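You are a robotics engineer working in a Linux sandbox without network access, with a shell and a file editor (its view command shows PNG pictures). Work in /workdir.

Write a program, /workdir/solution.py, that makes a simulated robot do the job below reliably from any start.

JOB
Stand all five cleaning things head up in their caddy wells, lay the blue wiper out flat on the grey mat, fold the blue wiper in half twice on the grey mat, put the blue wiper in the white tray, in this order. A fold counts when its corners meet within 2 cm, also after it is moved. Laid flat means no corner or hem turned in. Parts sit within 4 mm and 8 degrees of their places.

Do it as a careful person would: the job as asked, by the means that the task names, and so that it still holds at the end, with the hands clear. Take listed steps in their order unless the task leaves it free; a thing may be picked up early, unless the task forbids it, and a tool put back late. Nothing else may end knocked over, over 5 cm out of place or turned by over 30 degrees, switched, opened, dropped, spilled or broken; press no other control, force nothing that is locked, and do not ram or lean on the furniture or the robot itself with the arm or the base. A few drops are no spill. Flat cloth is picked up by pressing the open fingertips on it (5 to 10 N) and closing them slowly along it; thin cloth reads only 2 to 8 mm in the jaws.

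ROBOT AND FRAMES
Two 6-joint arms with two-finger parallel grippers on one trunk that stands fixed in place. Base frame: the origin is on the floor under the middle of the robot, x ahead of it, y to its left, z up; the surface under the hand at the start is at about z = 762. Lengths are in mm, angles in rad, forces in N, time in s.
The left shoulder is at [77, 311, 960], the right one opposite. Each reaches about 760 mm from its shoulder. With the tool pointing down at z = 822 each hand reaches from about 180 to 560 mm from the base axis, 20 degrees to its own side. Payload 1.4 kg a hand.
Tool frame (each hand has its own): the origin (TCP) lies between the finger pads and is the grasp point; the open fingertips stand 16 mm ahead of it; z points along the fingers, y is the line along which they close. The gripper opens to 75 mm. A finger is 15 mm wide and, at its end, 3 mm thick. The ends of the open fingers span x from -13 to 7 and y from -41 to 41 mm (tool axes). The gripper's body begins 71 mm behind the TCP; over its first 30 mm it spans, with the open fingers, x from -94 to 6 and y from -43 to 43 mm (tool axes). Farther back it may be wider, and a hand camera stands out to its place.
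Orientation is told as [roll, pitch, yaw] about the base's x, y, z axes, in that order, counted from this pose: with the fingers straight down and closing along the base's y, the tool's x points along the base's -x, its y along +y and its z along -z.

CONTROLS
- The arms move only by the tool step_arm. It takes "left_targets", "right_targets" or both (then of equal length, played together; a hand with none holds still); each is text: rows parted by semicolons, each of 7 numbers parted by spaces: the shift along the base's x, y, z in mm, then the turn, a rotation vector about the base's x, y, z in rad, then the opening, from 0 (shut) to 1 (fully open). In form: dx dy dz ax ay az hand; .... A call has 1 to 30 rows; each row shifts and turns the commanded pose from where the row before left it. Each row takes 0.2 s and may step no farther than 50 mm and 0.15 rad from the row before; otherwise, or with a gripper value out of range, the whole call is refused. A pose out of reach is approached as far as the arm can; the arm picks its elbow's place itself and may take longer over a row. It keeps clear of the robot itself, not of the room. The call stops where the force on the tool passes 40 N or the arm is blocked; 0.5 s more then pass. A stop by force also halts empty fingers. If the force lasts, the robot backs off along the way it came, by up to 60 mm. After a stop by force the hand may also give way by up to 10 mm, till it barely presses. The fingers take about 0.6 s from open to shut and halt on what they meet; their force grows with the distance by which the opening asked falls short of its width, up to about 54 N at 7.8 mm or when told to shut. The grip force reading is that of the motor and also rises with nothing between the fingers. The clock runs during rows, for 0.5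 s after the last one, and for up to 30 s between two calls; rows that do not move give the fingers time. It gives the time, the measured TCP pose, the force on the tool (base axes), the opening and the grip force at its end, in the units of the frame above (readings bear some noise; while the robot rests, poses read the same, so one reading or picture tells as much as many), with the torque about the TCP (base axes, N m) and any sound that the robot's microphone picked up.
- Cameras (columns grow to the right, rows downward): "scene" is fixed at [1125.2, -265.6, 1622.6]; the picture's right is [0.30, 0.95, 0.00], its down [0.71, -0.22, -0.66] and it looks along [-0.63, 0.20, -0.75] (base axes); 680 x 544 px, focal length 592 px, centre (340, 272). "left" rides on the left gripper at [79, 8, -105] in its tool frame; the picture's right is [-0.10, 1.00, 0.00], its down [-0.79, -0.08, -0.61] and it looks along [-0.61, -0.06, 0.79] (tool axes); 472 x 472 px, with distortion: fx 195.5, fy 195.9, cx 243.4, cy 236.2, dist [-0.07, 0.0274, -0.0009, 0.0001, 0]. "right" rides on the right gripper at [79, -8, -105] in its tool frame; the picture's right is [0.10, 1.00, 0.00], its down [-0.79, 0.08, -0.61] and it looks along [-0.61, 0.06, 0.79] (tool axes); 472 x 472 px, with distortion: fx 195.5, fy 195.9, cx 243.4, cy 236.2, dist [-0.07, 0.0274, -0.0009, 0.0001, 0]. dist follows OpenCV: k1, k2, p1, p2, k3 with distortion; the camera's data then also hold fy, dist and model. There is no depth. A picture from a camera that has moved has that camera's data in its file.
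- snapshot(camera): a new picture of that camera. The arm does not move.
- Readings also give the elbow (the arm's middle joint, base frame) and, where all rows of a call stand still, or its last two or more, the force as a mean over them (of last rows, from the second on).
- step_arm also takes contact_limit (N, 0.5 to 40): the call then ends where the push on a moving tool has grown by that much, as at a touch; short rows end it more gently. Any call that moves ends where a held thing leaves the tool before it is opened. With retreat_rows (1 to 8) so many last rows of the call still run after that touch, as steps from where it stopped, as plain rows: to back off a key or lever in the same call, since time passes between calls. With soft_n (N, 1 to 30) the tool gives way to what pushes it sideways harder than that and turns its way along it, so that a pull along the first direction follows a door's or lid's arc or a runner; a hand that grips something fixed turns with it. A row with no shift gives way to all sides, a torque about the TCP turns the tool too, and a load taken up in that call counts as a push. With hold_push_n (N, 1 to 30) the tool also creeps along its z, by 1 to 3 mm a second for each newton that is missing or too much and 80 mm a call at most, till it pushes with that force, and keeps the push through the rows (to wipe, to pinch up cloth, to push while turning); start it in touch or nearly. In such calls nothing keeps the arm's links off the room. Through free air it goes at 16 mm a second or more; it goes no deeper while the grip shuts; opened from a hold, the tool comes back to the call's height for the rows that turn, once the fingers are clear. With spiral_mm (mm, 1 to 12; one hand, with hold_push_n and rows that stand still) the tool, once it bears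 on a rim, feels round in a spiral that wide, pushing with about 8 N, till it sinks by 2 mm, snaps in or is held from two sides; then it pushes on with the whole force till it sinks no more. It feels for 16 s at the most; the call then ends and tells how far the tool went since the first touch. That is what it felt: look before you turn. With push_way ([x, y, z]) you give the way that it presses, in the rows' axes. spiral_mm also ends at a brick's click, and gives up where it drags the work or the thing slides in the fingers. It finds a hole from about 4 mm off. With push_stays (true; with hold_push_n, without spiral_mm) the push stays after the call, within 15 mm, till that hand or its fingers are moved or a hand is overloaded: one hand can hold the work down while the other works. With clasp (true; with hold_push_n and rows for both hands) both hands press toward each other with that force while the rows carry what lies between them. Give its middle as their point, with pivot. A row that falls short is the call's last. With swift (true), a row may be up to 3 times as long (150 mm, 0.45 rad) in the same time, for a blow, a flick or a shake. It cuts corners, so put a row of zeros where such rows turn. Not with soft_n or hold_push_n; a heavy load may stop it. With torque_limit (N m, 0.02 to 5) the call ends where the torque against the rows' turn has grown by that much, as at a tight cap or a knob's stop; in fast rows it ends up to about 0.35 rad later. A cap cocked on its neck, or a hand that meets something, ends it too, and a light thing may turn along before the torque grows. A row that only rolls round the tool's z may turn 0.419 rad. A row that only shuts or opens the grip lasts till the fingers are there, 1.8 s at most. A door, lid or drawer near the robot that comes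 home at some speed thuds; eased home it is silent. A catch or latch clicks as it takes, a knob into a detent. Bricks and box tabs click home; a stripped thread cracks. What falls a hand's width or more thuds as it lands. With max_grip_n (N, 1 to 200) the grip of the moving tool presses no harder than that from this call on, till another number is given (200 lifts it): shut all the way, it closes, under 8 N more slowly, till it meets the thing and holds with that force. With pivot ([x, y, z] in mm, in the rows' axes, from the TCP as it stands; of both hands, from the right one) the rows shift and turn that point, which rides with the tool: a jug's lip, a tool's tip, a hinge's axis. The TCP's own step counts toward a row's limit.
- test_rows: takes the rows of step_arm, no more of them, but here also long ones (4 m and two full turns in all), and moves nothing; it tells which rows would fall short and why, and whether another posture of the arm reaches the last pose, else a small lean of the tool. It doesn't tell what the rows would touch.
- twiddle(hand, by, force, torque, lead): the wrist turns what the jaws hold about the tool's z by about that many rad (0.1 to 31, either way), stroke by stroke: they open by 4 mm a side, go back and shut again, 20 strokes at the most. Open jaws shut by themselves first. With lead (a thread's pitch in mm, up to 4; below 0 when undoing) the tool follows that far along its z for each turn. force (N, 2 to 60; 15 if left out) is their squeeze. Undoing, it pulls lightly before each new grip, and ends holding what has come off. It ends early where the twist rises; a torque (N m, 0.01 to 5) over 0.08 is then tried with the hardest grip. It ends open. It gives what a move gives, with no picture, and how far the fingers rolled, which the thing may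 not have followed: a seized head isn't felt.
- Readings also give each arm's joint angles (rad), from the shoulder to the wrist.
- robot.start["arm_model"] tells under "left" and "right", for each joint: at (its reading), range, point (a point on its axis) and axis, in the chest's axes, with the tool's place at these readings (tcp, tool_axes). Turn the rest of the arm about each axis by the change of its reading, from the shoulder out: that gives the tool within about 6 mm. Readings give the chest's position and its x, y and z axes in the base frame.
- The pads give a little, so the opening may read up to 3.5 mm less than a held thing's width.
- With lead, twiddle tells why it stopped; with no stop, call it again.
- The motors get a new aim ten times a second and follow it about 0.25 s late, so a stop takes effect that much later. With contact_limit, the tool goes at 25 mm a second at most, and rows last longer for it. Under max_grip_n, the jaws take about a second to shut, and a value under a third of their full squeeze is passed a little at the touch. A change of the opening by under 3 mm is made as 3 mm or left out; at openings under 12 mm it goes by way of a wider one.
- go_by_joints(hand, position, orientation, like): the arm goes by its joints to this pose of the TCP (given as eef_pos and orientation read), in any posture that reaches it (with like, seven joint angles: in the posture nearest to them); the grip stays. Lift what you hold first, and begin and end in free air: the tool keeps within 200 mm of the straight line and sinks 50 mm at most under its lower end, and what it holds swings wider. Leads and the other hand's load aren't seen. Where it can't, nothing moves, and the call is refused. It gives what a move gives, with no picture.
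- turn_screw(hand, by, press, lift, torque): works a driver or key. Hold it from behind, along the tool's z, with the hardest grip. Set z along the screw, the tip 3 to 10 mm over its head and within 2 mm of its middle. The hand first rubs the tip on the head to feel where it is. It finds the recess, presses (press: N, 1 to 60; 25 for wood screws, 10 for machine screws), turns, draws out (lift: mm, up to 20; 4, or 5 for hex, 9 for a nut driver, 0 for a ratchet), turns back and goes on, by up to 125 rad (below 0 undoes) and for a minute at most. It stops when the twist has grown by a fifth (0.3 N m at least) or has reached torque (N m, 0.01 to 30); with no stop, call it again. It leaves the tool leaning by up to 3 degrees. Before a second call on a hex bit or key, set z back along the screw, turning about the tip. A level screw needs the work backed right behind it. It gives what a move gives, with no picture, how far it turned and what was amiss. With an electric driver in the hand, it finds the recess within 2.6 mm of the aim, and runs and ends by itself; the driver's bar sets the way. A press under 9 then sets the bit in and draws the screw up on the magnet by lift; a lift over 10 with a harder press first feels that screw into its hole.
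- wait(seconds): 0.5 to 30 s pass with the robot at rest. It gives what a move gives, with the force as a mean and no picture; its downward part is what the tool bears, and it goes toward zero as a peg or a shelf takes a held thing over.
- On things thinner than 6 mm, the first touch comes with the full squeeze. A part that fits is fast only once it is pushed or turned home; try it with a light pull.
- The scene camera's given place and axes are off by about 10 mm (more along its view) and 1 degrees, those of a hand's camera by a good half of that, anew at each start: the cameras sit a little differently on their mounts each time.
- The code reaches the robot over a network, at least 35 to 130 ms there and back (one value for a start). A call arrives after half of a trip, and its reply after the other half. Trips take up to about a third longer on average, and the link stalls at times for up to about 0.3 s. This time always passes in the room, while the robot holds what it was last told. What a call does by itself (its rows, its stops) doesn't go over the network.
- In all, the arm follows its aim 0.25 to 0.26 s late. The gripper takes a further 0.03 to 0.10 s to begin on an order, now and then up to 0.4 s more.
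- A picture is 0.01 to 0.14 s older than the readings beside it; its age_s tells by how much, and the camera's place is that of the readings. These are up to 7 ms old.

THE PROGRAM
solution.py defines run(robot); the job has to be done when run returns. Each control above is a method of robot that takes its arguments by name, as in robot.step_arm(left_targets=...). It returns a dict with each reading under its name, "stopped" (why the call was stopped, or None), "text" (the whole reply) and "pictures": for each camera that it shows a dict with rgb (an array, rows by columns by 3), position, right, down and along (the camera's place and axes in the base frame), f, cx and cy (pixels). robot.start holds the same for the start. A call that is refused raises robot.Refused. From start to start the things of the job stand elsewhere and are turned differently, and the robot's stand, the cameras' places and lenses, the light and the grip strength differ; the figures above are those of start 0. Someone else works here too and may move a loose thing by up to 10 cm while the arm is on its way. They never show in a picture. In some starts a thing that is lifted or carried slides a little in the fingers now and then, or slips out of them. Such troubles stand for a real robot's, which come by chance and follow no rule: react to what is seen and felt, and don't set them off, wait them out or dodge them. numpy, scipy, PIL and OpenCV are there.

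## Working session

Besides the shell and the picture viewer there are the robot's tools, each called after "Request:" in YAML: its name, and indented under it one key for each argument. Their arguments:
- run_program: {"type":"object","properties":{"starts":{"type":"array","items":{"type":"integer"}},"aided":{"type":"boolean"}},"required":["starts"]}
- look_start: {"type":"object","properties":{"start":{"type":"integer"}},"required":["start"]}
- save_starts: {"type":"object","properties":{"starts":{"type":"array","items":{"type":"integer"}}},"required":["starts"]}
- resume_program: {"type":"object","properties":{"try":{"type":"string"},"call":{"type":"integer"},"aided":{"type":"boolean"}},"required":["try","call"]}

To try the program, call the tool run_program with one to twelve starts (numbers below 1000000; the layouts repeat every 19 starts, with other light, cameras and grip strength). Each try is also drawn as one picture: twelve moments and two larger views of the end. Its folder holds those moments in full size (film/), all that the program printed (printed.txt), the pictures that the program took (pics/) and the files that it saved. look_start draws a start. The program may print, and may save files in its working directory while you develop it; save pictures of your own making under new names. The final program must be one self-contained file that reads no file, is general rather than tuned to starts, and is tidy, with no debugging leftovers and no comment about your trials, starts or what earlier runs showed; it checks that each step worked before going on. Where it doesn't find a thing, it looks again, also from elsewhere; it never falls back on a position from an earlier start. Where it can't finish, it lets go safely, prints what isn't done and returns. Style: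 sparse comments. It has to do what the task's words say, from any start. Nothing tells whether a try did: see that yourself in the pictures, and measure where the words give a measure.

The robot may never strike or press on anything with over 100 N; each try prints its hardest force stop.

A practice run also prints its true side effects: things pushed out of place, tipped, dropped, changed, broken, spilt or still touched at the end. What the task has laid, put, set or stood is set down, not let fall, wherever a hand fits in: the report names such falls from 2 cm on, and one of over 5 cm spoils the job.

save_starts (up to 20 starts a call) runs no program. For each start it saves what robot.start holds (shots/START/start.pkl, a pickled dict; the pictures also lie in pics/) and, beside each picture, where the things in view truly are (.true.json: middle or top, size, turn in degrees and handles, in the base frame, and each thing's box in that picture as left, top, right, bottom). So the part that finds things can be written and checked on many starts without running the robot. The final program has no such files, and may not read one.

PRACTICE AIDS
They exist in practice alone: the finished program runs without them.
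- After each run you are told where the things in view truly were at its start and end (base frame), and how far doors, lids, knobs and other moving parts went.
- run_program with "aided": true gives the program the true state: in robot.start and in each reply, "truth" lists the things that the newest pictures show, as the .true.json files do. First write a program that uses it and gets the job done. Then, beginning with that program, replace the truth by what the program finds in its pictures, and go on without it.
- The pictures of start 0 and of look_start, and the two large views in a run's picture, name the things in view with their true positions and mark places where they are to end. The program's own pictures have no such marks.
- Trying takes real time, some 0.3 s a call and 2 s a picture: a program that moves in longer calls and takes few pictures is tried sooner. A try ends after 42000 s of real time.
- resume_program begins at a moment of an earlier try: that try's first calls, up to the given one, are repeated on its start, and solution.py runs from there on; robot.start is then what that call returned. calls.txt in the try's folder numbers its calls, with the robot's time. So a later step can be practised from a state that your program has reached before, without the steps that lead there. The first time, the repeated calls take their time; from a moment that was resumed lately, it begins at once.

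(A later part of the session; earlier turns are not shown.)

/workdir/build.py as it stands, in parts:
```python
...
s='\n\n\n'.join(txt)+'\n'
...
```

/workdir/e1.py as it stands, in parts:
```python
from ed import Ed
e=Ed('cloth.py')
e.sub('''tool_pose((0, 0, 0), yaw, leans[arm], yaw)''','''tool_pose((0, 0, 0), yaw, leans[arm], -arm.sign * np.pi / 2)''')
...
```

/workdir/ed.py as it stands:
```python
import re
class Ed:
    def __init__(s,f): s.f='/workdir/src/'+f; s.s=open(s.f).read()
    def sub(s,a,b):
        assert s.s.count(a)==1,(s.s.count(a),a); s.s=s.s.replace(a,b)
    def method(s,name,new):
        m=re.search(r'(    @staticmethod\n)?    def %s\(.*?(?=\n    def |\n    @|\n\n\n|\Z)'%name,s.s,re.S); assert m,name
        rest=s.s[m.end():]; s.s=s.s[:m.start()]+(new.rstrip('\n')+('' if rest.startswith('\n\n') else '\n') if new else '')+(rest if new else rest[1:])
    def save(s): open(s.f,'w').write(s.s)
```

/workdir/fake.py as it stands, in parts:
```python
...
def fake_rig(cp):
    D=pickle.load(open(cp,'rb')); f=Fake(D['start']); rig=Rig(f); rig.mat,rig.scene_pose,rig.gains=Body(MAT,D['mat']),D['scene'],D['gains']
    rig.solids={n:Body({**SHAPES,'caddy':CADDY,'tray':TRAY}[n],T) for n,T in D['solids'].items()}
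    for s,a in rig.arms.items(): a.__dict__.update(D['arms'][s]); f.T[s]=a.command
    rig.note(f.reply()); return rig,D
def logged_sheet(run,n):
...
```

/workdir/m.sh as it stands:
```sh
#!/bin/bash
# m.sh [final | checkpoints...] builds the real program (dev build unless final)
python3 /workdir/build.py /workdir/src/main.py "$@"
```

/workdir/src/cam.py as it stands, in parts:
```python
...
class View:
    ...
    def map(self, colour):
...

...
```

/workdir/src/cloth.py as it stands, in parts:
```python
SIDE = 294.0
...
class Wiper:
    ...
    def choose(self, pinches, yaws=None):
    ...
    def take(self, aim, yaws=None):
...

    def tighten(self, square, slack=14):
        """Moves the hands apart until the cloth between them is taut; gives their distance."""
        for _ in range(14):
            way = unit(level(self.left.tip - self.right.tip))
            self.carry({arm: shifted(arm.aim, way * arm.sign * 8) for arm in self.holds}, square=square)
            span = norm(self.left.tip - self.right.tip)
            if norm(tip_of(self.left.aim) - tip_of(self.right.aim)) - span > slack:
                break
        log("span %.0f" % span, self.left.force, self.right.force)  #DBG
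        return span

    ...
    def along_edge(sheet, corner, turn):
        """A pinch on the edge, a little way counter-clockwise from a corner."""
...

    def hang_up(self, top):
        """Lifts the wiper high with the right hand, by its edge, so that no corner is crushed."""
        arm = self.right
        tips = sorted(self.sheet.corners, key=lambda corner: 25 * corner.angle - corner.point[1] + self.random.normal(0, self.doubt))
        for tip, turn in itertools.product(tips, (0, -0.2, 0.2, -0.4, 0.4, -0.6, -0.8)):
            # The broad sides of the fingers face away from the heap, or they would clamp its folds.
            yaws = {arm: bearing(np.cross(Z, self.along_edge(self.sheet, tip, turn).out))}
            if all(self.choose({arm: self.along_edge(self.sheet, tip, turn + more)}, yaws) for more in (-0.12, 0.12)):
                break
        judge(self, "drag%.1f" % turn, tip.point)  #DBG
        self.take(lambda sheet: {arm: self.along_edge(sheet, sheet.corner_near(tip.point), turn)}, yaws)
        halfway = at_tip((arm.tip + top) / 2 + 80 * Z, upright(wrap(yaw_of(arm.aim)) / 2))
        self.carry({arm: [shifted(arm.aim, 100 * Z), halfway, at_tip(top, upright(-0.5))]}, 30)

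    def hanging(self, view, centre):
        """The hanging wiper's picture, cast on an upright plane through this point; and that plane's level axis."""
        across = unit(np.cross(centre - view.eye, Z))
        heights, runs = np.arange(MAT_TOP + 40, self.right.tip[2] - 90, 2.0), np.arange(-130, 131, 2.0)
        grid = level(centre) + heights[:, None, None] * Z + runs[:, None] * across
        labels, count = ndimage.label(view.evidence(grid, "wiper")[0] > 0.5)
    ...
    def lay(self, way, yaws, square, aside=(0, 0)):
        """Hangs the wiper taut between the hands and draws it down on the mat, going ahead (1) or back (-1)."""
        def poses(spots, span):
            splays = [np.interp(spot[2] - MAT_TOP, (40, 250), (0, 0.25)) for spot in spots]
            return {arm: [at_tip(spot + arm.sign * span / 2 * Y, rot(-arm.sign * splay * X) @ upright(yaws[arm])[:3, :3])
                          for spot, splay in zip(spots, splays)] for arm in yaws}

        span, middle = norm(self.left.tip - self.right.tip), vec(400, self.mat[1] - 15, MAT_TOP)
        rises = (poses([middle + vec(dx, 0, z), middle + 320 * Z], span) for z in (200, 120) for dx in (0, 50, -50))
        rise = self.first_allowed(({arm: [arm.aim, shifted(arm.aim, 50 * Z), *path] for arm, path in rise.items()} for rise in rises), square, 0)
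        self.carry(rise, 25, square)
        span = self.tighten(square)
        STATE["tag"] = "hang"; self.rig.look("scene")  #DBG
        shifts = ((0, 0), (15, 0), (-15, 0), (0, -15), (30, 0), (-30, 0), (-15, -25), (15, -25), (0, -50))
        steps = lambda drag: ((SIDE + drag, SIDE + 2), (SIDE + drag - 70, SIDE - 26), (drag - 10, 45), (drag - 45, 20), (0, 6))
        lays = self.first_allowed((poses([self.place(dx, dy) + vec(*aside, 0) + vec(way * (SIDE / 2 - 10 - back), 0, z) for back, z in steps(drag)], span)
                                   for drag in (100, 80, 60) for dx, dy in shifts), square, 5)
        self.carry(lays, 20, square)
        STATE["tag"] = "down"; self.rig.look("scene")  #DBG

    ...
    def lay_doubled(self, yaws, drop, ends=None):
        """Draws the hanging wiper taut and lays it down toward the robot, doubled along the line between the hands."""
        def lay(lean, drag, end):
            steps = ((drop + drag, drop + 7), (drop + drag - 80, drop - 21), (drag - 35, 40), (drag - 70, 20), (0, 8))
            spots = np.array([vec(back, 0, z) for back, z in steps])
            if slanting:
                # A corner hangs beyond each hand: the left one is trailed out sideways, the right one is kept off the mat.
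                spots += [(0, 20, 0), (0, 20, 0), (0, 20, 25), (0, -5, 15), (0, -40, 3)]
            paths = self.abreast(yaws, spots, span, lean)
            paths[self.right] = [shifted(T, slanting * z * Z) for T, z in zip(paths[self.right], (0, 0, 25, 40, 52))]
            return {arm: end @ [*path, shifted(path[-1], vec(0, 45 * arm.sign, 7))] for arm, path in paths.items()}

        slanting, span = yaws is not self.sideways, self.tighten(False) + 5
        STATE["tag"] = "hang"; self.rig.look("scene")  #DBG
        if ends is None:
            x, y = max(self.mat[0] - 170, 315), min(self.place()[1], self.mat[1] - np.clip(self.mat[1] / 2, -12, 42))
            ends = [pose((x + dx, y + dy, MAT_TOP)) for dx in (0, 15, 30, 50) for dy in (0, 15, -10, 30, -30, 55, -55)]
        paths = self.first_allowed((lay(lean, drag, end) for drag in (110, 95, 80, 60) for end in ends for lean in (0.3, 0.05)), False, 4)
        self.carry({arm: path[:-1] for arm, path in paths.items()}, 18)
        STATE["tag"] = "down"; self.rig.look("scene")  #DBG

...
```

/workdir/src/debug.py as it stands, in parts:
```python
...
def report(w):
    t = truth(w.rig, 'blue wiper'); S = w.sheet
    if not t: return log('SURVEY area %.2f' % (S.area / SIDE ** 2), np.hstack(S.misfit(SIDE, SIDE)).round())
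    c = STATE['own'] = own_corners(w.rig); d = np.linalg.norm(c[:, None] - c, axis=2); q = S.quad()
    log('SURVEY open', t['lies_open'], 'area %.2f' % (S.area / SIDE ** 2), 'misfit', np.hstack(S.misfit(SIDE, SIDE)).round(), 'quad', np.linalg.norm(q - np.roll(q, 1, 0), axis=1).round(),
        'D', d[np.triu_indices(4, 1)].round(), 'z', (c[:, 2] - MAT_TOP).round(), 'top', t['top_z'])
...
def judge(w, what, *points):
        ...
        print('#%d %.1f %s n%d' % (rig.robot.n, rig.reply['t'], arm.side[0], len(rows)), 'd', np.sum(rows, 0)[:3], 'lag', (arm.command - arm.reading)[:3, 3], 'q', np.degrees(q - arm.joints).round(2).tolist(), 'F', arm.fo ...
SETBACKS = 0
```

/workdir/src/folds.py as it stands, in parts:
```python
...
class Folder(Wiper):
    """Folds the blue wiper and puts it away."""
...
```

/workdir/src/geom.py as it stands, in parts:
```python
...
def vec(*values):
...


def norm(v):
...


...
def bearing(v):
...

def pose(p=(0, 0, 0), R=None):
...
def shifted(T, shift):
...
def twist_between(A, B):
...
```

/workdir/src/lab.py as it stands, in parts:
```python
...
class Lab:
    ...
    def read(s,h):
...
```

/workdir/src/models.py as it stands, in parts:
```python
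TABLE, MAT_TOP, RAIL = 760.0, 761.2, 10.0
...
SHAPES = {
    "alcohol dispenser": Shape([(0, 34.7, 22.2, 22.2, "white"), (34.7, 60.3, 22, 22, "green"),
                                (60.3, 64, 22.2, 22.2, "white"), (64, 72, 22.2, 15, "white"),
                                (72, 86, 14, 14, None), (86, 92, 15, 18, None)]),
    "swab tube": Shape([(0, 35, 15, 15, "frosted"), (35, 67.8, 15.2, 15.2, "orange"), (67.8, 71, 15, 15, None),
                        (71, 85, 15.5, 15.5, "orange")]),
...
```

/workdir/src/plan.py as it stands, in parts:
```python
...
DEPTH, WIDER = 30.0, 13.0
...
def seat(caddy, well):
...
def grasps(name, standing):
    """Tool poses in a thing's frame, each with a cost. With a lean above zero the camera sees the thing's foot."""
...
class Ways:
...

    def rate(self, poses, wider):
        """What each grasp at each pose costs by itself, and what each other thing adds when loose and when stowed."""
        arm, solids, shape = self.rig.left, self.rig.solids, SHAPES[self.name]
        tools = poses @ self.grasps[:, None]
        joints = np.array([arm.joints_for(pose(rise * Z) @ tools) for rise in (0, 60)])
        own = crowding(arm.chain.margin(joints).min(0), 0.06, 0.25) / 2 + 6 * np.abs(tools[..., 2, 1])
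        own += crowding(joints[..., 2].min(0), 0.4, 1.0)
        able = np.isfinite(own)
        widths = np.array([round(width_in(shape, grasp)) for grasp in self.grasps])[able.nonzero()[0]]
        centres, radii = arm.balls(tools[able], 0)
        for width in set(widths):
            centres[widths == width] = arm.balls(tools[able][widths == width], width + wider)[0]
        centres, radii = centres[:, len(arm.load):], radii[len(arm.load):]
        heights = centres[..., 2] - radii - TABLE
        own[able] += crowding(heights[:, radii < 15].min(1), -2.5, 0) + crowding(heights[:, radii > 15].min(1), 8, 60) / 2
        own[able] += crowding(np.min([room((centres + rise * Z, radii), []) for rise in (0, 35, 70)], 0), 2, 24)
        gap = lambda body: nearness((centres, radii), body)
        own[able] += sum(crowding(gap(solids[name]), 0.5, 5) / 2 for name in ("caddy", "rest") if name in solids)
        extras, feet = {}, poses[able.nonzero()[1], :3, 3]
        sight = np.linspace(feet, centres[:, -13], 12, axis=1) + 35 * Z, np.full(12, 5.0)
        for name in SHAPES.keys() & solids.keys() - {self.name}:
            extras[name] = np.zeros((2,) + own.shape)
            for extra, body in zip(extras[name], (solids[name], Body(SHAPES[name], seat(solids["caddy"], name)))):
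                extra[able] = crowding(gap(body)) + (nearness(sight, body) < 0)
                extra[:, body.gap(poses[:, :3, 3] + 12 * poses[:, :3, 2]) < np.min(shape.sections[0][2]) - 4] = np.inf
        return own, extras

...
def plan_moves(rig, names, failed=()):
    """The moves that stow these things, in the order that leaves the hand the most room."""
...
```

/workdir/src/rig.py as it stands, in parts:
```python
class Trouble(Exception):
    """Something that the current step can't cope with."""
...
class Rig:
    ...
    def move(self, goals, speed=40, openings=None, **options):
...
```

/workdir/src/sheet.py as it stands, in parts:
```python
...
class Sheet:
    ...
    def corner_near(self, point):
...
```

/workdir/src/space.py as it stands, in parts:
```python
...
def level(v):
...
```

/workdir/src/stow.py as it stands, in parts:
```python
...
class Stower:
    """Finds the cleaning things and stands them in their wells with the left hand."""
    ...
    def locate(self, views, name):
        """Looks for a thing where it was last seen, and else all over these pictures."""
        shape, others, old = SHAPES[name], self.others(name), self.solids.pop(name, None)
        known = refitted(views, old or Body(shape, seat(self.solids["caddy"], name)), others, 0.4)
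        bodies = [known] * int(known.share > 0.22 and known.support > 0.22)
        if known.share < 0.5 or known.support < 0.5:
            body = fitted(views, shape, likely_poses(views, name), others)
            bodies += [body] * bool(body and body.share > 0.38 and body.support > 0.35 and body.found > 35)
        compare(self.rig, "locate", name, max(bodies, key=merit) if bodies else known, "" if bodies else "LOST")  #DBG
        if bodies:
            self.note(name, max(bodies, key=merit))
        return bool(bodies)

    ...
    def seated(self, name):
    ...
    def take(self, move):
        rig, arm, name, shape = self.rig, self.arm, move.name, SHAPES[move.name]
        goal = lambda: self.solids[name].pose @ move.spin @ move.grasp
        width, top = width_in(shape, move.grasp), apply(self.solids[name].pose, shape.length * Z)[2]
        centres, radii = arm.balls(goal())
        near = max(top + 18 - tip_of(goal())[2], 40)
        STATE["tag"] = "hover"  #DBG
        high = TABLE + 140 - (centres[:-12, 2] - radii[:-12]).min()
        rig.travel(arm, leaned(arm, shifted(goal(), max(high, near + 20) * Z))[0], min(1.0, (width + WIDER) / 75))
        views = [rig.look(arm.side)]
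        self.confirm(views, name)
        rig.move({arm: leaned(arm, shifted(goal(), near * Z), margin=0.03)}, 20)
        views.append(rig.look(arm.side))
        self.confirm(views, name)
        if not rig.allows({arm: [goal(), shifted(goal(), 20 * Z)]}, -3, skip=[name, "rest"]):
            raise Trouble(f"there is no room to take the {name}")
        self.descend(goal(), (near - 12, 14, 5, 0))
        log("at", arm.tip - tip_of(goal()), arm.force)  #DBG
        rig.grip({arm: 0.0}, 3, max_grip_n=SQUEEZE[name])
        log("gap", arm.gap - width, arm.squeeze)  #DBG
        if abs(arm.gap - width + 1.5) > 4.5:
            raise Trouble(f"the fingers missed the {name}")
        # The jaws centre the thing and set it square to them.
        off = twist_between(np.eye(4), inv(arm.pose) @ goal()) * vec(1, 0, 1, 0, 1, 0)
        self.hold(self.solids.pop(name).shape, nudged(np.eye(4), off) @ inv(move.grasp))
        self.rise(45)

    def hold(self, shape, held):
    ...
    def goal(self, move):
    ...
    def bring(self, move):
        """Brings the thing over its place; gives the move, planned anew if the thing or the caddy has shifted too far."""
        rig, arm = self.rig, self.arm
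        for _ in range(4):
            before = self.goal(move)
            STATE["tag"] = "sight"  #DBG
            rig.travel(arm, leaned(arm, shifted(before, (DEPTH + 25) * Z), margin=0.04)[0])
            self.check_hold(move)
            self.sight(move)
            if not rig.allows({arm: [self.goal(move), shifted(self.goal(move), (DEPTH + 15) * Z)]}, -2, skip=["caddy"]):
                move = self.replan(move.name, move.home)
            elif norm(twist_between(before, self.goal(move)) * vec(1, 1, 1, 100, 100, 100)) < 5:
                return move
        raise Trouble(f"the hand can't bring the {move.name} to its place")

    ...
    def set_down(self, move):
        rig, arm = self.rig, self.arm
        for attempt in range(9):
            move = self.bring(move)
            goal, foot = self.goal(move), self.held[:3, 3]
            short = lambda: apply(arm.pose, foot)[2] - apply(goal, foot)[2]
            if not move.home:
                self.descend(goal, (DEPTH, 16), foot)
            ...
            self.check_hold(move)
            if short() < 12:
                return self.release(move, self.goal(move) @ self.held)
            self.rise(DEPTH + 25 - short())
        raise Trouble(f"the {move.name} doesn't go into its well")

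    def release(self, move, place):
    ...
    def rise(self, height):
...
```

```bash
cd /workdir && cat > t_m.py <<'E'
exec(open('fake.py').read())
import resource,time
def trace(*a): pass
rig,D=fake_rig('runs/098_start44/cp_0084_stowed.pkl'); S=Stower(rig); t=time.process_time()
m=plan_moves(rig,[n for n in SHAPES if not S.seated(n)]); print([(x.name,round(x.cost,2),x.home) for x in m],time.process_time()-t,resource.getrusage(0).ru_maxrss//1024,'MB')
E
python3 t_m.py; cat > /tmp/e.py <<'E'
from ed import Ed
e=Ed('plan.py')
e.sub('''    def rate(self, poses, wider):
        """What each grasp at each pose costs by itself, and what each other thing adds when loose and when stowed."""
        arm, solids, shape = self.rig.left, self.rig.solids, SHAPES[self.name]
        tools = poses @ self.grasps[:, None]
''','''    def rate(self, poses, wider):
        """What each grasp at each pose costs by itself, and what each other thing adds when loose and when stowed."""
        count = 1200 // len(poses)
        owns, extras = zip(*(self.rate_some(self.grasps[k:k + count], poses, wider) for k in range(0, len(self.grasps), count)))
        return np.concatenate(owns), {name: np.concatenate([extra[name] for extra in extras], 1) for name in extras[0]}

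    def rate_some(self, grasps, poses, wider):
        arm, solids, shape = self.rig.left, self.rig.solids, SHAPES[self.name]
        tools = poses @ grasps[:, None]
''')
e.sub("for grasp in self.grasps])[able","for grasp in grasps])[able")
e.sub('''        able = np.isfinite(own)
''','''        able = np.isfinite(own)
        extras = {name: np.zeros((2,) + own.shape) for name in SHAPES if name in solids and name != self.name}
        if not able.any():
            return own, extras
''')
e.sub('''        extras, feet = {}, poses[able.nonzero()[1], :3, 3]
        sight = np.linspace(feet, ''','''        sight = np.linspace(poses[able.nonzero()[1], :3, 3], ''')
e.sub('''        for name in SHAPES.keys() & solids.keys() - {self.name}:
            extras[name] = np.zeros((2,) + own.shape)
''','''        for name in extras:
''')
e.save()
e=Ed('stow.py')
e.sub('''        self.rise(45)
''','''        self.rise(70)
''')
e.sub('''        for _ in range(4):
            before = self.goal(move)''','''        # At first there is room for a thing that has slid down on the way.
        for height in (48, 25, 25, 25, 25)[int(norm(level(self.goal(move)[:3, 3] - arm.pose[:3, 3])) < 20):]:
            before = self.goal(move)''')
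e.sub("shifted(before, (DEPTH + 25) * Z)","shifted(before, (DEPTH + height) * Z)")
e.sub("            elif norm(twist_between(before","            elif height == 25 and norm(twist_between(before")
e.sub('''            if short() < 12:
                return self.release(move, self.goal(move) @ self.held)
            self.rise(DEPTH + 25 - short())
''','''            if short() < min(12 + 6 * attempt, 23) or not move.home:
                return self.release(move, self.goal(move) @ self.held)
            slide = short() - DEPTH
            self.rise(max(25 - slide, 25))
            if slide > 7:
                self.hold(SHAPES[move.name], self.held @ pose(-slide * Z))
''')
e.sub('''        if known.share < 0.5 or known.support < 0.5:
''','''        stowed = bodies and norm(known.pose[:3, 3] - seat(self.solids["caddy"], name)[:3, 3]) < 6
        if min(known.share, known.support) < (0.3 if stowed else 0.5):
''')
e.save()
E
PYTHONPATH=. python3 /tmp/e.py; ./m.sh; python3 t_m.py; python3 - <<'E'
exec(open('/workdir/fake.py').read())
import resource
print('base',resource.getrusage(0).ru_maxrss//1024)
E
```

```text
base 109Traceback (most recent call last):
  File "/workdir/t_m.py", line 4, in <module>
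    rig,D=fake_rig('runs/098_start44/cp_0084_stowed.pkl'); S=Stower(rig); t=time.process_time()
          ~~~~~~~~^^^^^^^^^^^^^^^^^^^^^^^^^^^^^^^^^^^^^^^
  File "<string>", line 34, in fake_rig
KeyError: 'rest'
Traceback (most recent call last):
  File "/workdir/t_m.py", line 4, in <module>
    rig,D=fake_rig('runs/098_start44/cp_0084_stowed.pkl'); S=Stower(rig); t=time.process_time()
          ~~~~~~~~^^^^^^^^^^^^^^^^^^^^^^^^^^^^^^^^^^^^^^^
  File "<string>", line 34, in fake_rig
KeyError: 'rest'
```

```bash
cd /workdir && sed -i "s/'caddy':CADDY,'tray':TRAY}\[n\],T) for n,T in D\['solids'\]/'caddy':CADDY,'tray':TRAY,'rest':REST}[n],T) for n,T in D['solids']/" fake.py; python3 t_m.py; sed 's/^rig,D=/exec(open("old\/src_106\/plan.py").read())\nrig,D=/' t_m.py > /tmp/t_m2.py; python3 /tmp/t_m2.py
```

```text
[('board brush', np.float64(1.9), True), ('flux pen', np.float64(7.17), True), ('swab tube', np.float64(0.47), True), ('alcohol dispenser', np.float64(0.31), True)] 8.983056589 126 MB
[('board brush', np.float64(1.9), True), ('flux pen', np.float64(7.17), True), ('swab tube', np.float64(0.47), True), ('alcohol dispenser', np.float64(0.31), True)] 12.69851235 301 MB
```

```bash
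cd /workdir && cat /sys/fs/cgroup/memory.max /sys/fs/cgroup/memory.events /sys/fs/cgroup/memory.peak 2>&1 | head; free -m | head -2; dmesg 2>/dev/null | tail -3; wc -c runs/098_start44/printed.txt; ls -la --time-style=full-iso runs/098_start44 | awk '{print $7,$9}' | cut -c1-8,19-; df -h /workdir | tail -1
```

```text
cat: /sys/fs/cgroup/memory.max: No such file or directory
cat: /sys/fs/cgroup/memory.events: No such file or directory
cat: /sys/fs/cgroup/memory.peak: No such file or directory
               total        used        free      shared  buff/cache   available
Mem:            3984         380        3415          13         425        3604
0 runs/098_start44/printed.txt
 
09:42:59 .
11:43:14 ..
00:00:00 calls.txt
09:39:07 cp_0054_cal.pkl
09:40:54 cp_0063_found.pkl
09:42:29 cp_0084_stowed.pkl
09:42:26 dbg.txt
09:42:58 film
00:00:00 film.png
09:42:10 pics
09:37:35 printed.txt
09:37:35 solution.py
09:42:29 trace.txt
/dev/vda        252G  4.0G   78G   5% /
```

```bash
cd /workdir; for s in 38 39 41 42 43 47 50 51 56; do echo "== $s"; sed -n '/SEATS/,/PAIRS/p' runs/098_start$s/dbg.txt | grep "SURVEY\|TROUBLE\|CHOICE\|flaws\|span\|caught" | sed -E 's/^\[[0-9]+ #([0-9]+)\]/\1/; s/ misfit.* D / D/; s/ z \[.*//; s/NOTE //; s/SURVEY open/S/; s/caught ([0-9.]+).*/c\1/; s/\. +/ /g; s/\.\]/]/g; s/\[ +/[/g; s/CHOICE //; s/area //' | cut -c1-120 | head -32 | tr '\n' ';'; echo; done
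```

```text
== 38
226 S 0.27 0.30 D[133 146 112 20 185 187];226 drag0.0 [3] [1];277 c1.9;284 span 300 [2.2 -3.3  1.9] [0.3  1.8 -0.3];294 S 0.57 0.60 D[192 104 215 293 370 196];294 hem [2 1] [2 3];311 span 219 [0.9 -3.3  1.2] [2.3 2.6 0.9];323 S 0.98 0.98 D[286 407 295 289 419 298];331 flaws 13 7 [4 5 0 2] [3 6 1 2] true [4 8 7 7];348 span 274 [0.8 -2.7  0.6] [2.3 3.1 1.2];356 S 0.51 0.50 D[11 298 297 292 291 1];
== 39
176 S 0.23 0.24 D[116 138 100 34 165 171];176 drag-0.4 [3] [4];205 c2.2;211 span 286 [3 -4.5  1.5] [0.1 1.2 0.6];221 S 0.48 0.50 D[292 87 137 230 317 199];221 hem [0 1] [1 0];240 span 218 [4.6 -4.7  3 ] [2 2.6 2.3];252 S 0.96 0.96 D[294 408 292 279 409 290];260 flaws 14 4 [7 3 3 2] [6 3 2 0] true [6 4 2 8];260 hem [2 3] [2 2];278 span 217 [1.9 -4.2  2.3] [0.6  2.1 -0.4];289 S 0.98 0.99 D[294 416 294 292 415 295];297 flaws 5 3 [4 2 4 2] [3 2 4 1] true [4 3 3 4];315 span 272 [2.6 -4.4  0.4] [0.1 3 0.2];323 S 0.51 0.50 D[294 292 2 5 292 290];
== 41
179 S 0.27 0.28 D[138 155 120 74 205 173];179 drag0.0 [3] [3];208 c1.8;213 span 303 [0.9 -2.5  0.8] [3.7 1.7 2.7];223 S 0.53 0.56 D[290 127 179 171 365 259];223 hem [0 1] [2 1];240 span 218 [1.5 -2.5  1.3] [1.3 3.3 2.4];251 S 0.97 0.97 D[292 409 291 291 414 290];259 flaws 9 4 [7 1 3 2] [5 1 4 2] true [5 5 2 9];275 span 275 [3.3 -2.4  0 ] [1.1  3.5 -0.2];283 S 0.49 0.48 D[292 291 6 1 286 285];
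== 42
234 S 0.25 0.29 D[111 143 125 86 185 147];234 drag0.0 [3] [27];262 c1.5;268 span 310 [1 -3.3  0 ] [2 3.5 1.3];278 S 0.57 0.63 D[203 100 225 292 367 254];278 hem [2 1] [2 2];297 span 218 [0.9 -2.4  1.2] [1.6 2.9 1.3];310 S 0.97 0.97 D[293 401 291 288 415 282];318 flaws 14 5 [8 4 3 0] [3 3 3 2] true [4 6 4 4];327 S 0.97 0.98 D[293 401 291 288 417 286];335 flaws 12 6 [6 3 4 1] [3 4 3 1] true [4 6 3 4];352 span 279 [-1.2 -2.5 -1.4] [2 3.3 -0.5];360 S 0.51 0.50 D[11 285 291 294 300 7];
== 43
224 S 0.26 0.30 D[136 154 107 47 182 170];224 drag0.0 [3] [3];252 c1.9;258 span 310 [2.7 -3.8  0.5] [-2.1  2.3 -1.1];268 S 0.55 0.61 D[291 161 135 186 377 290];268 hem [3 2] [5 2];285 span 201 [1.8 -1.4  0.6] [1.8 1.5 1 ];298 S 0.96 0.96 D[295 404 286 285 409 283];306 flaws 13 7 [4 0 6 8] [1 4 5 6] true [3 2 10 6];317 S 0.97 0.97 D[294 404 286 290 412 283];325 flaws 11 8 [4 0 6 7] [1 5 4 6] true [3 2 12 5];343 span 276 [1.9 -3.2 -0.4] [4.5 2.9 2.4];351 S 0.5 0.45 D[294 287 6 8 294 287];
== 47
179 S 0.32 0.35 D[116 131 128 82 224 198];179 drag0.0 [3] [4];207 c2.0;212 span 285 [2.8 -3 1.2] [3.5 2.4 2 ];222 S 0.5 0.54 D[294 150 136 161 327 236];222 hem [0 1] [4 2];241 span 216 [2.2 -1.7  2 ] [1 2.6 1.4];252 S 0.97 0.98 D[294 411 288 290 412 292];260 flaws 8 8 [4 1 3 2] [4 2 3 2] true [6 5 3 6];277 span 249 [0.6 -1.2  0.1] [-1 0.5 -0.5];285 S 0.5 0.49 D[296 300 21 4 282 286];
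== 50
229 S 0.27 0.29 D[136 134 119 52 220 190];229 drag-0.2 [3] [2];260 c3.2;265 span 269 [0.5 -3.3  0 ] [0.7  1.7 -0.5];275 S 0.34 0.40 D[157 148 131 47 283 279];275 drag0.0 [1] [3];303 c0.0;322 c1.8;328 span 250 [0.9 -3.6  1.2] [1.1 1.9 0.3];338 S 0.43 0.48 D[291 302 179 61 251 224];338 drag-0.4 [3] [69];352 TROUBLE the hands can't get at the blue wiper r reach 0.39 0/1 j5 beam 46 room 46 alcohol dispenser apart 158;354 S 0.43 0.46 D[293 303 178 59 240 214];354 hem [1 0] [4 8];375 span 259 [0.3 -3.4  0.2] [0.7 2.3 0.4];387 S 0.96 0.97 D[257 419 283 262 348 289];395 flaws 11 9 [6 27 4 16] [3 21 5 4] true [2 46 3 5];413 S 0.95 0.96 D[252 419 283 263 346 290];421 flaws 8 9 [7 28 4 17] [4 22 6 5] true [3 45 3 5];459 span 276 [-0.1 -2.2  0.2] [2.4  3.6 -0.1];468 S 0.66 0.68 D[276 326 118 96 275 289];475 S 0.66 0.68 D[276 326 118 96 275 289];475 hem [2 3] [2 3];505 span 206 [1.2 -2.9  0.5] [2.7 4.8 1.9];516 S 0.97 0.97 D[275 416 287 279 382 290];524 flaws 8 10 [24 5 3 2] [24 6 0 6] true [34 7 6 4];534 S 0.98 0.98 D[287 416 287 293 402 290];542 flaws 7 4 [9 4 3 2] [6 5 1 4] true [16 7 6 4];559 span 277 [0.2 -1.7  0.6] [3.7  4 -0.3];567 S 0.49 0.50 D[287 294 6 17 282 289];
== 51
179 S 0.35 0.37 D[111 204 108 116 176 215];179 drag0.0 [3] [47];183 TROUBLE the hands can't get at the blue wiper r reach 0.72 1/2 j2 beam 96 room 96 alcohol dispenser apart 447;185 S 0.35 0.37 D[111 204 108 116 176 215];185 drag0.0 [3] [46];189 TROUBLE the hands can't get at the blue wiper r reach 0.72 1/2 j2 beam 96 room 96 alcohol dispenser apart 448;191 S 0.35 0.37 D[111 204 108 116 176 215];191 drag0.0 [3] [14];220 c0.0;238 c6.8;246 span 325 [2.8 -4.8  2.3] [-0.5  1.4 -0.6];256 S 0.74 0.75 D[246 166 165 289 399 291];256 hem [2 1] [1 2];273 span 220 [0.4 -1.6  1.6] [0.9 1.9 1.4];285 S 0.97 0.98 D[289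 410 291 290 412 291];293 flaws 14 7 [7 4 4 2] [5 4 3 1] true [6 5 6 6];293 hem [0 3] [3 2];311 span 219 [2.9 -4.3  3.6] [1.4 3 1.9];322 S 0.97 0.96 D[296 416 255 293 377 279];322 hem [2 1] [1 3];341 span 221 [0.6 -2.3 -0.2] [0.6 3.1 1.3];354 S 0.93 0.94 D[269 413 281 241 343 286];354 hem [2 1] [1 28];372 span 192 [0.8 -3.1  1.4] [1.5 3.2 0.7];385 S 0.95 0.96 D[261 415 285 252 346 284];393 flaws 22 13 [12 2 24 6] [12 2 17 12] true [18 3 33 11];419 S 0.96 0.97 D[265 417 292 244 351 293];427 flaws 8 33 [7 2 31 8] [6 3 39 4] true [11 3 53 4];444 span 274 [3 -2.9  1.4] [1.9 2.3 0.3];452 S 0.7 0.70 D[135 312 294 275 308 113];459 S 0.7 0.70 D[135 312 294 275 308 113];459 hem [3 0] [2 2];
== 56
217 S 0.29 0.35 D[125 128 134 59 199 162];217 drag0.0 [3] [26];245 c2.0;252 span 289 [0.4 -2.8 -0.2] [1.1  2.7 -0.1];262 S 0.46 0.56 D[290 65 190 228 360 220];262 hem [0 1] [1 2];279 span 216 [0.1 -3.2 -0.3] [1.3 3.4 1.8];291 S 0.97 0.96 D[290 407 293 282 413 295];300 flaws 10 6 [5 6 3 3] [3 4 2 4] true [2 9 2 12];316 span 274 [-3.1 -0.6 -1.1] [-0.9  2.4 -1.6];324 S 0.5 0.45 D[292 289 4 4 295 292];
```

```bash
cd /workdir && cat > /tmp/e.py <<'E'
from ed import Ed
e=Ed('cloth.py')
e.sub('def tighten(self, square, slack=14):','def tighten(self, expected, square=False):')
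e.sub('- span > slack:','- span > (14 if span > expected else 26):')
e.sub('span = self.tighten(square)','span = self.tighten(SIDE - 82, square)')
e.sub('slanting, span = yaws is not self.sideways, self.tighten(False) + 5','slanting, span = yaws is not self.sideways, self.tighten(SIDE - 34) + 5')
a=e.s.index('        for tip, turn in itertools.product(tips'); b=e.s.index('        halfway = ')
e.s=e.s[:a]+'''        # The broad sides of the fingers face away from the heap, or they would clamp its folds.
        facing = lambda pinch: {arm: bearing(np.cross(Z, pinch.out))}

        def handy(sheet, point, leeway):
            pinch = lambda turn: self.along_edge(sheet, sheet.corner_near(point), turn)
            able = lambda turn: all(self.choose({arm: pinch(turn + more)}, facing(pinch(turn))) for more in {-leeway, leeway})
            return next(map(pinch, filter(able, (0, -0.2, 0.2, -0.4, 0.4, -0.6, -0.8))), None)

        tip, first = next(((tip, pinch) for tip in tips if (pinch := handy(self.sheet, tip.point, 0.12))), (None, None))
        if not tip:
            raise Trouble("the right hand can't get at the blue wiper's edge")
        judge(self, "drag", tip.point)  #DBG
        self.take(lambda sheet: {arm: handy(sheet, tip.point, 0) or first}, facing(first))
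'''+e.s[b:]
e.save()
E
PYTHONPATH=. python3 /tmp/e.py; sed -i 's/^SETBACKS = 0/SETBACKS = 1/' src/debug.py; ./m.sh; cat > /tmp/t.py <<'E'
exec(open('fake.py').read())
def trace(*a): pass
def log(*a): pass
for r,n in (('098_start51',179),('098_start39',176),('098_start50',338)):
    rig,D=fake_rig(glob.glob(f'runs/{r}/cp_{n:04d}_spread.pkl')[0]); w=Folder(rig); w.sheet=logged_sheet('runs/'+r,n)
    w.hang_up(vec(440,-150,MAT_TOP+480)); print(w.holds[rig.right][0][:2])
E
python3 /tmp/t.py
```

```text
(array([ 328.41, -225.43,  761.2 ]), array([0.97, 0.25, 0.  ]))
(array([ 331.32, -402.62,  761.2 ]), array([0.98, 0.21, 0.  ]))
(array([289.46, 126.2 , 761.2 ]), array([0.1 , 0.99, 0.  ]))
```

```bash
cd /workdir && cat m.sh && cat src/debug.py && ./m.sh && python3 -c "import ast;ast.parse(open('solution.py').read());print('ok')" && wc solution.py src/*.py && ls runs | tail -5
```

```text
#!/bin/bash
# m.sh [final | checkpoints...] builds the real program (dev build unless final)
python3 /workdir/build.py /workdir/src/main.py "$@"
import pickle, os, base64, zlib
np.set_printoptions(precision=1, suppress=True, linewidth=200)
LOG = []
STATE = {}
def log(*a):
    with open("dbg.txt", "a") as f:
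        print("[%.0f #%d]" % (STATE["rig"].reply.get("t", 0), STATE["rig"].robot.n) if "rig" in STATE else "", *a, file=f)
class Spy:
    def __init__(s, robot):
        s.r = robot; s.start = robot.start; s.Refused = robot.Refused; s.truth = robot.start.get("truth"); s.n = 0
    def __getattr__(s, name):
        f = getattr(s.r, name)
        def call(**k):
            r = f(**k); s.n += 1
            if name == "snapshot": s.truth = r.get("truth")
            return r
        return call
def record(rig, view, picture):
    STATE["rig"] = rig
    view.number = rig.robot.n
    LOG.append(dict(n=rig.robot.n, cam=view.name, view=view, lens={k: v for k, v in picture.items() if k != "rgb"}, gain=rig.gains[view.name].copy(),
                    truth=rig.robot.truth, tools={s: a.pose for s, a in rig.arms.items()}, gaps={s: a.gap for s, a in rig.arms.items()},
                    joints={s: a.joints for s, a in rig.arms.items()}, t=rig.reply.get("t"), tag=STATE.get("tag")))
    for e in LOG[-12:-11]:
        if "view" in e: e["pose"] = e.pop("view").pose
def dump(rig, **more):
    out = [{**{k: v for k, v in e.items() if k != "view"}, **({"pose": e["view"].pose} if "view" in e else {})} for e in LOG]
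    arms = {s: dict(error=a.error, doubt=a.doubt, mount=a.mount, tips=[t[:2] for t in a.tips], sightings=a.sightings) for s, a in rig.arms.items()}
    start = {k: v for k, v in rig.robot.start.items() if k != "pictures"}
    pickle.dump(dict(log=out, arms=arms, mat=rig.mat.pose if rig.mat else None, scene=rig.scene_pose, start=start, gains=rig.gains, **more), open("log.pkl", "wb"))
def truth(rig, name):
    return next((t for t in rig.robot.truth or [] if name in t["name"]), None)
def checkpoint(rig, name, **more):
    """Saves what a resumed run needs."""
    st = STATE.get("start") or rig.robot.start
    start = {k: v for k, v in st.items() if k not in ("pictures", "text")}
    start["pictures"] = {c: {**p, "rgb": np.zeros((4, 4, 3), np.uint8)} for c, p in st["pictures"].items()}
    arms = {s: dict(error=a.error, doubt=a.doubt, sightings=a.sightings, tips=[t[:2] for t in a.tips], opening=a.opening, command=a.command) for s, a in rig.arms.items()}
    pickle.dump(dict(n=rig.robot.n, t=rig.reply.get('t', 0), start=start, arms=arms, mat=rig.mat.pose, scene=rig.scene_pose, gains=rig.gains, solids={n: b.pose for n, b in rig.solids.items()}, more=more), open(f"cp_{rig.robot.n:04d}_{name}.pkl", "wb"))
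def restore(robot):
    Ds = [pickle.loads(zlib.decompress(base64.b64decode(r))) for r in RESUME]
    D = min(Ds, key=lambda D: sum(norm(np.array(D['start']['arm_model'][s]['tcp']) * 0 + D['arms'][s]['command'][:3, 3] - robot.start[s + '_eef_pos']) for s in SIDES) + 10 * abs(D.get('t', 0) - robot.start['t']))
    spy = Spy(robot); now = spy.start; spy.start = STATE["start"] = D["start"]; spy.n = D["n"]
    rig = Rig(spy); STATE["rig"] = rig
    rig.mat, rig.scene_pose, rig.gains = Body(MAT, D["mat"]), D["scene"], D["gains"]
    rig.solids = {n: Body({**SHAPES, 'caddy': CADDY, 'tray': TRAY, 'rest': REST}[n], T) for n, T in D.get('solids', {}).items()}
    rig.note(now)
    for s, a in rig.arms.items():
        a.__dict__.update(D["arms"][s]); v = View(D["start"]["pictures"][s]); a.tips = [(*t, v.pixels) for t in a.tips]
    return rig, D["more"]
def fixed(rig, p):
    c = np.array(next(t for t in rig.robot.start['truth'] if t['name'] == 'grey mat')['top']); c[2] = MAT_TOP
    return apply(rig.mat.pose @ inv(pose(c)), p)
def own_corners(rig):
    t = truth(rig, 'blue wiper')
    return t and fixed(rig, np.array(t['own_corners']))
def report(w):
    t = truth(w.rig, 'blue wiper'); S = w.sheet
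    if not t: return log('SURVEY area %.2f' % (S.area / SIDE ** 2), np.hstack(S.misfit(SIDE, SIDE)).round())
    c = STATE['own'] = own_corners(w.rig); d = np.linalg.norm(c[:, None] - c, axis=2); q = S.quad()
    log('SURVEY open', t['lies_open'], 'area %.2f' % (S.area / SIDE ** 2), 'misfit', np.hstack(S.misfit(SIDE, SIDE)).round(), 'quad', np.linalg.norm(q - np.roll(q, 1, 0), axis=1).round(),
        'D', d[np.triu_indices(4, 1)].round(), 'z', (c[:, 2] - MAT_TOP).round(), 'top', t['top_z'])
def miss_of(w):
    if 'own' not in STATE: return ''
    return np.linalg.norm(w.sheet.quad()[:, None] - STATE['own'], axis=2).min(1).round()
def pairs(w, tag):
    c = own_corners(w.rig)
    if c is None: return log('PAIRS', tag, 'unseen')
    d = np.linalg.norm(c[:, None] - c, axis=2)[np.triu_indices(4, 1)]; e = np.linalg.norm((c[:, None] - c)[..., :2], axis=2)[np.triu_indices(4, 1)]
    log('PAIRS', tag, d[d < 100].round(), 'xy', e[d < 100].round(), 'rel', (c - vec(*c[0, :2], MAT_TOP)).round().astype(int).tolist())
def judge(w, what, *points):
    LOG[-1].setdefault('marks', []).extend(points)
    if 'own' in STATE:
        d = np.linalg.norm((np.array(points)[:, None] - STATE['own'])[..., :2], axis=2); log('CHOICE', what, d.argmin(1), d.min(1).round())
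def why():
    if 'asked' not in STATE: return ''
    rig, paths, o = STATE['asked']; b = {a: a.balls(np.array(paths[a]) if a in paths else [a.aim], o.get('gap')) for a in rig.arms.values()}; out = []
    for a, p in paths.items():
        q = a.joints_for(np.array(p)); m = a.chain.margin(q); j = np.minimum(q - a.chain.range[:, 0] - vec(0, 0, .25, 0, .1, 0), a.chain.range[:, 1] - q)[m.argmin()].argmin()
        near = min((room(b[a], [s]).min(), n) for n, s in rig.solids.items())
        out.append('%s reach %.2f %d/%d j%d beam %.0f room %.0f %s' % (a.side[0], m.min(), m.argmin(), len(m), j, room(b[a], []).min(), *near))
    return '; '.join(out) + ' apart %.0f' % apart(*b.values()).min()
RESUME = None
def compare(rig, tag, name, b, *more):
    t = truth(rig, name)
    if b is None: return log(tag, name, 'NONE')
    LOG[-1].setdefault('bodies', {})[name] = b.pose
    d = '' if not t else '%s tilt %.0f/%.0f' % (apply(b.pose, t['size'][2] / 2 * Z) - fixed(rig, np.array(t['centre'])), np.degrees(np.arccos(b.pose[2, 2])), t['tilt'])
    log(tag, name.split()[-1][:3], 's%.2f f%.0f u%.2f' % (b.share, b.found, b.support), d, *more)
def seats(rig):
    T = {}
    for e in LOG[-6:]: T.update({t['name']: t for t in e['truth'] or []})
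    if 'cleaning caddy' not in T: return
    c = T['cleaning caddy']; C = pose(c['centre'], rot(np.radians(c['yaw']) * Z)); out = []
    for n in SHAPES:
        t = next((t for k, t in T.items() if n in k), None)
        out.append(n.split()[1][:3] + (' ?' if not t else ' %s t%.0f' % ((apply(inv(C), t['centre']) - vec(WELLS[n][0], 0, t['size'][2] / 2 - 18)).round().astype(int).tolist(), t['tilt'])))
    log('SEATS', *out)
def trace(rig, arm, rows, o):
    with open('trace.txt', 'a') as f:
        q = arm.chain.inverse(arm.command)
        print('#%d %.1f %s n%d' % (rig.robot.n, rig.reply['t'], arm.side[0], len(rows)), 'd', np.sum(rows, 0)[:3], 'lag', (arm.command - arm.reading)[:3, 3], 'q', np.degrees(q - arm.joints).round(2).tolist(), 'F', arm.force, o or '', rig.reply['stopped'] or '', file=f)
SETBACKS = 1
ok
  2476  16476 133277 solution.py
   148    998   7896 src/arm.py
   115    697   5559 src/cam.py
   510   3646  29873 src/cloth.py
   103    880   7134 src/debug.py
   114    832   6115 src/find.py
   169   1217   9884 src/folds.py
    80    226   1735 src/geom.py
    86    604   4538 src/kin.py
    32    126   1655 src/lab.py
    52    219   1983 src/main.py
    38    271   2099 src/models.py
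   148   1130   8680 src/plan.py
   267   1639  14232 src/rig.py
   172   1196   9215 src/shape.py
    95    651   5400 src/sheet.py
    54    303   2274 src/space.py
   295   1967  16630 src/stow.py
  4954  33078 268179 total
102_start8
103_start8
104_start8
105_start8
106_start8
```

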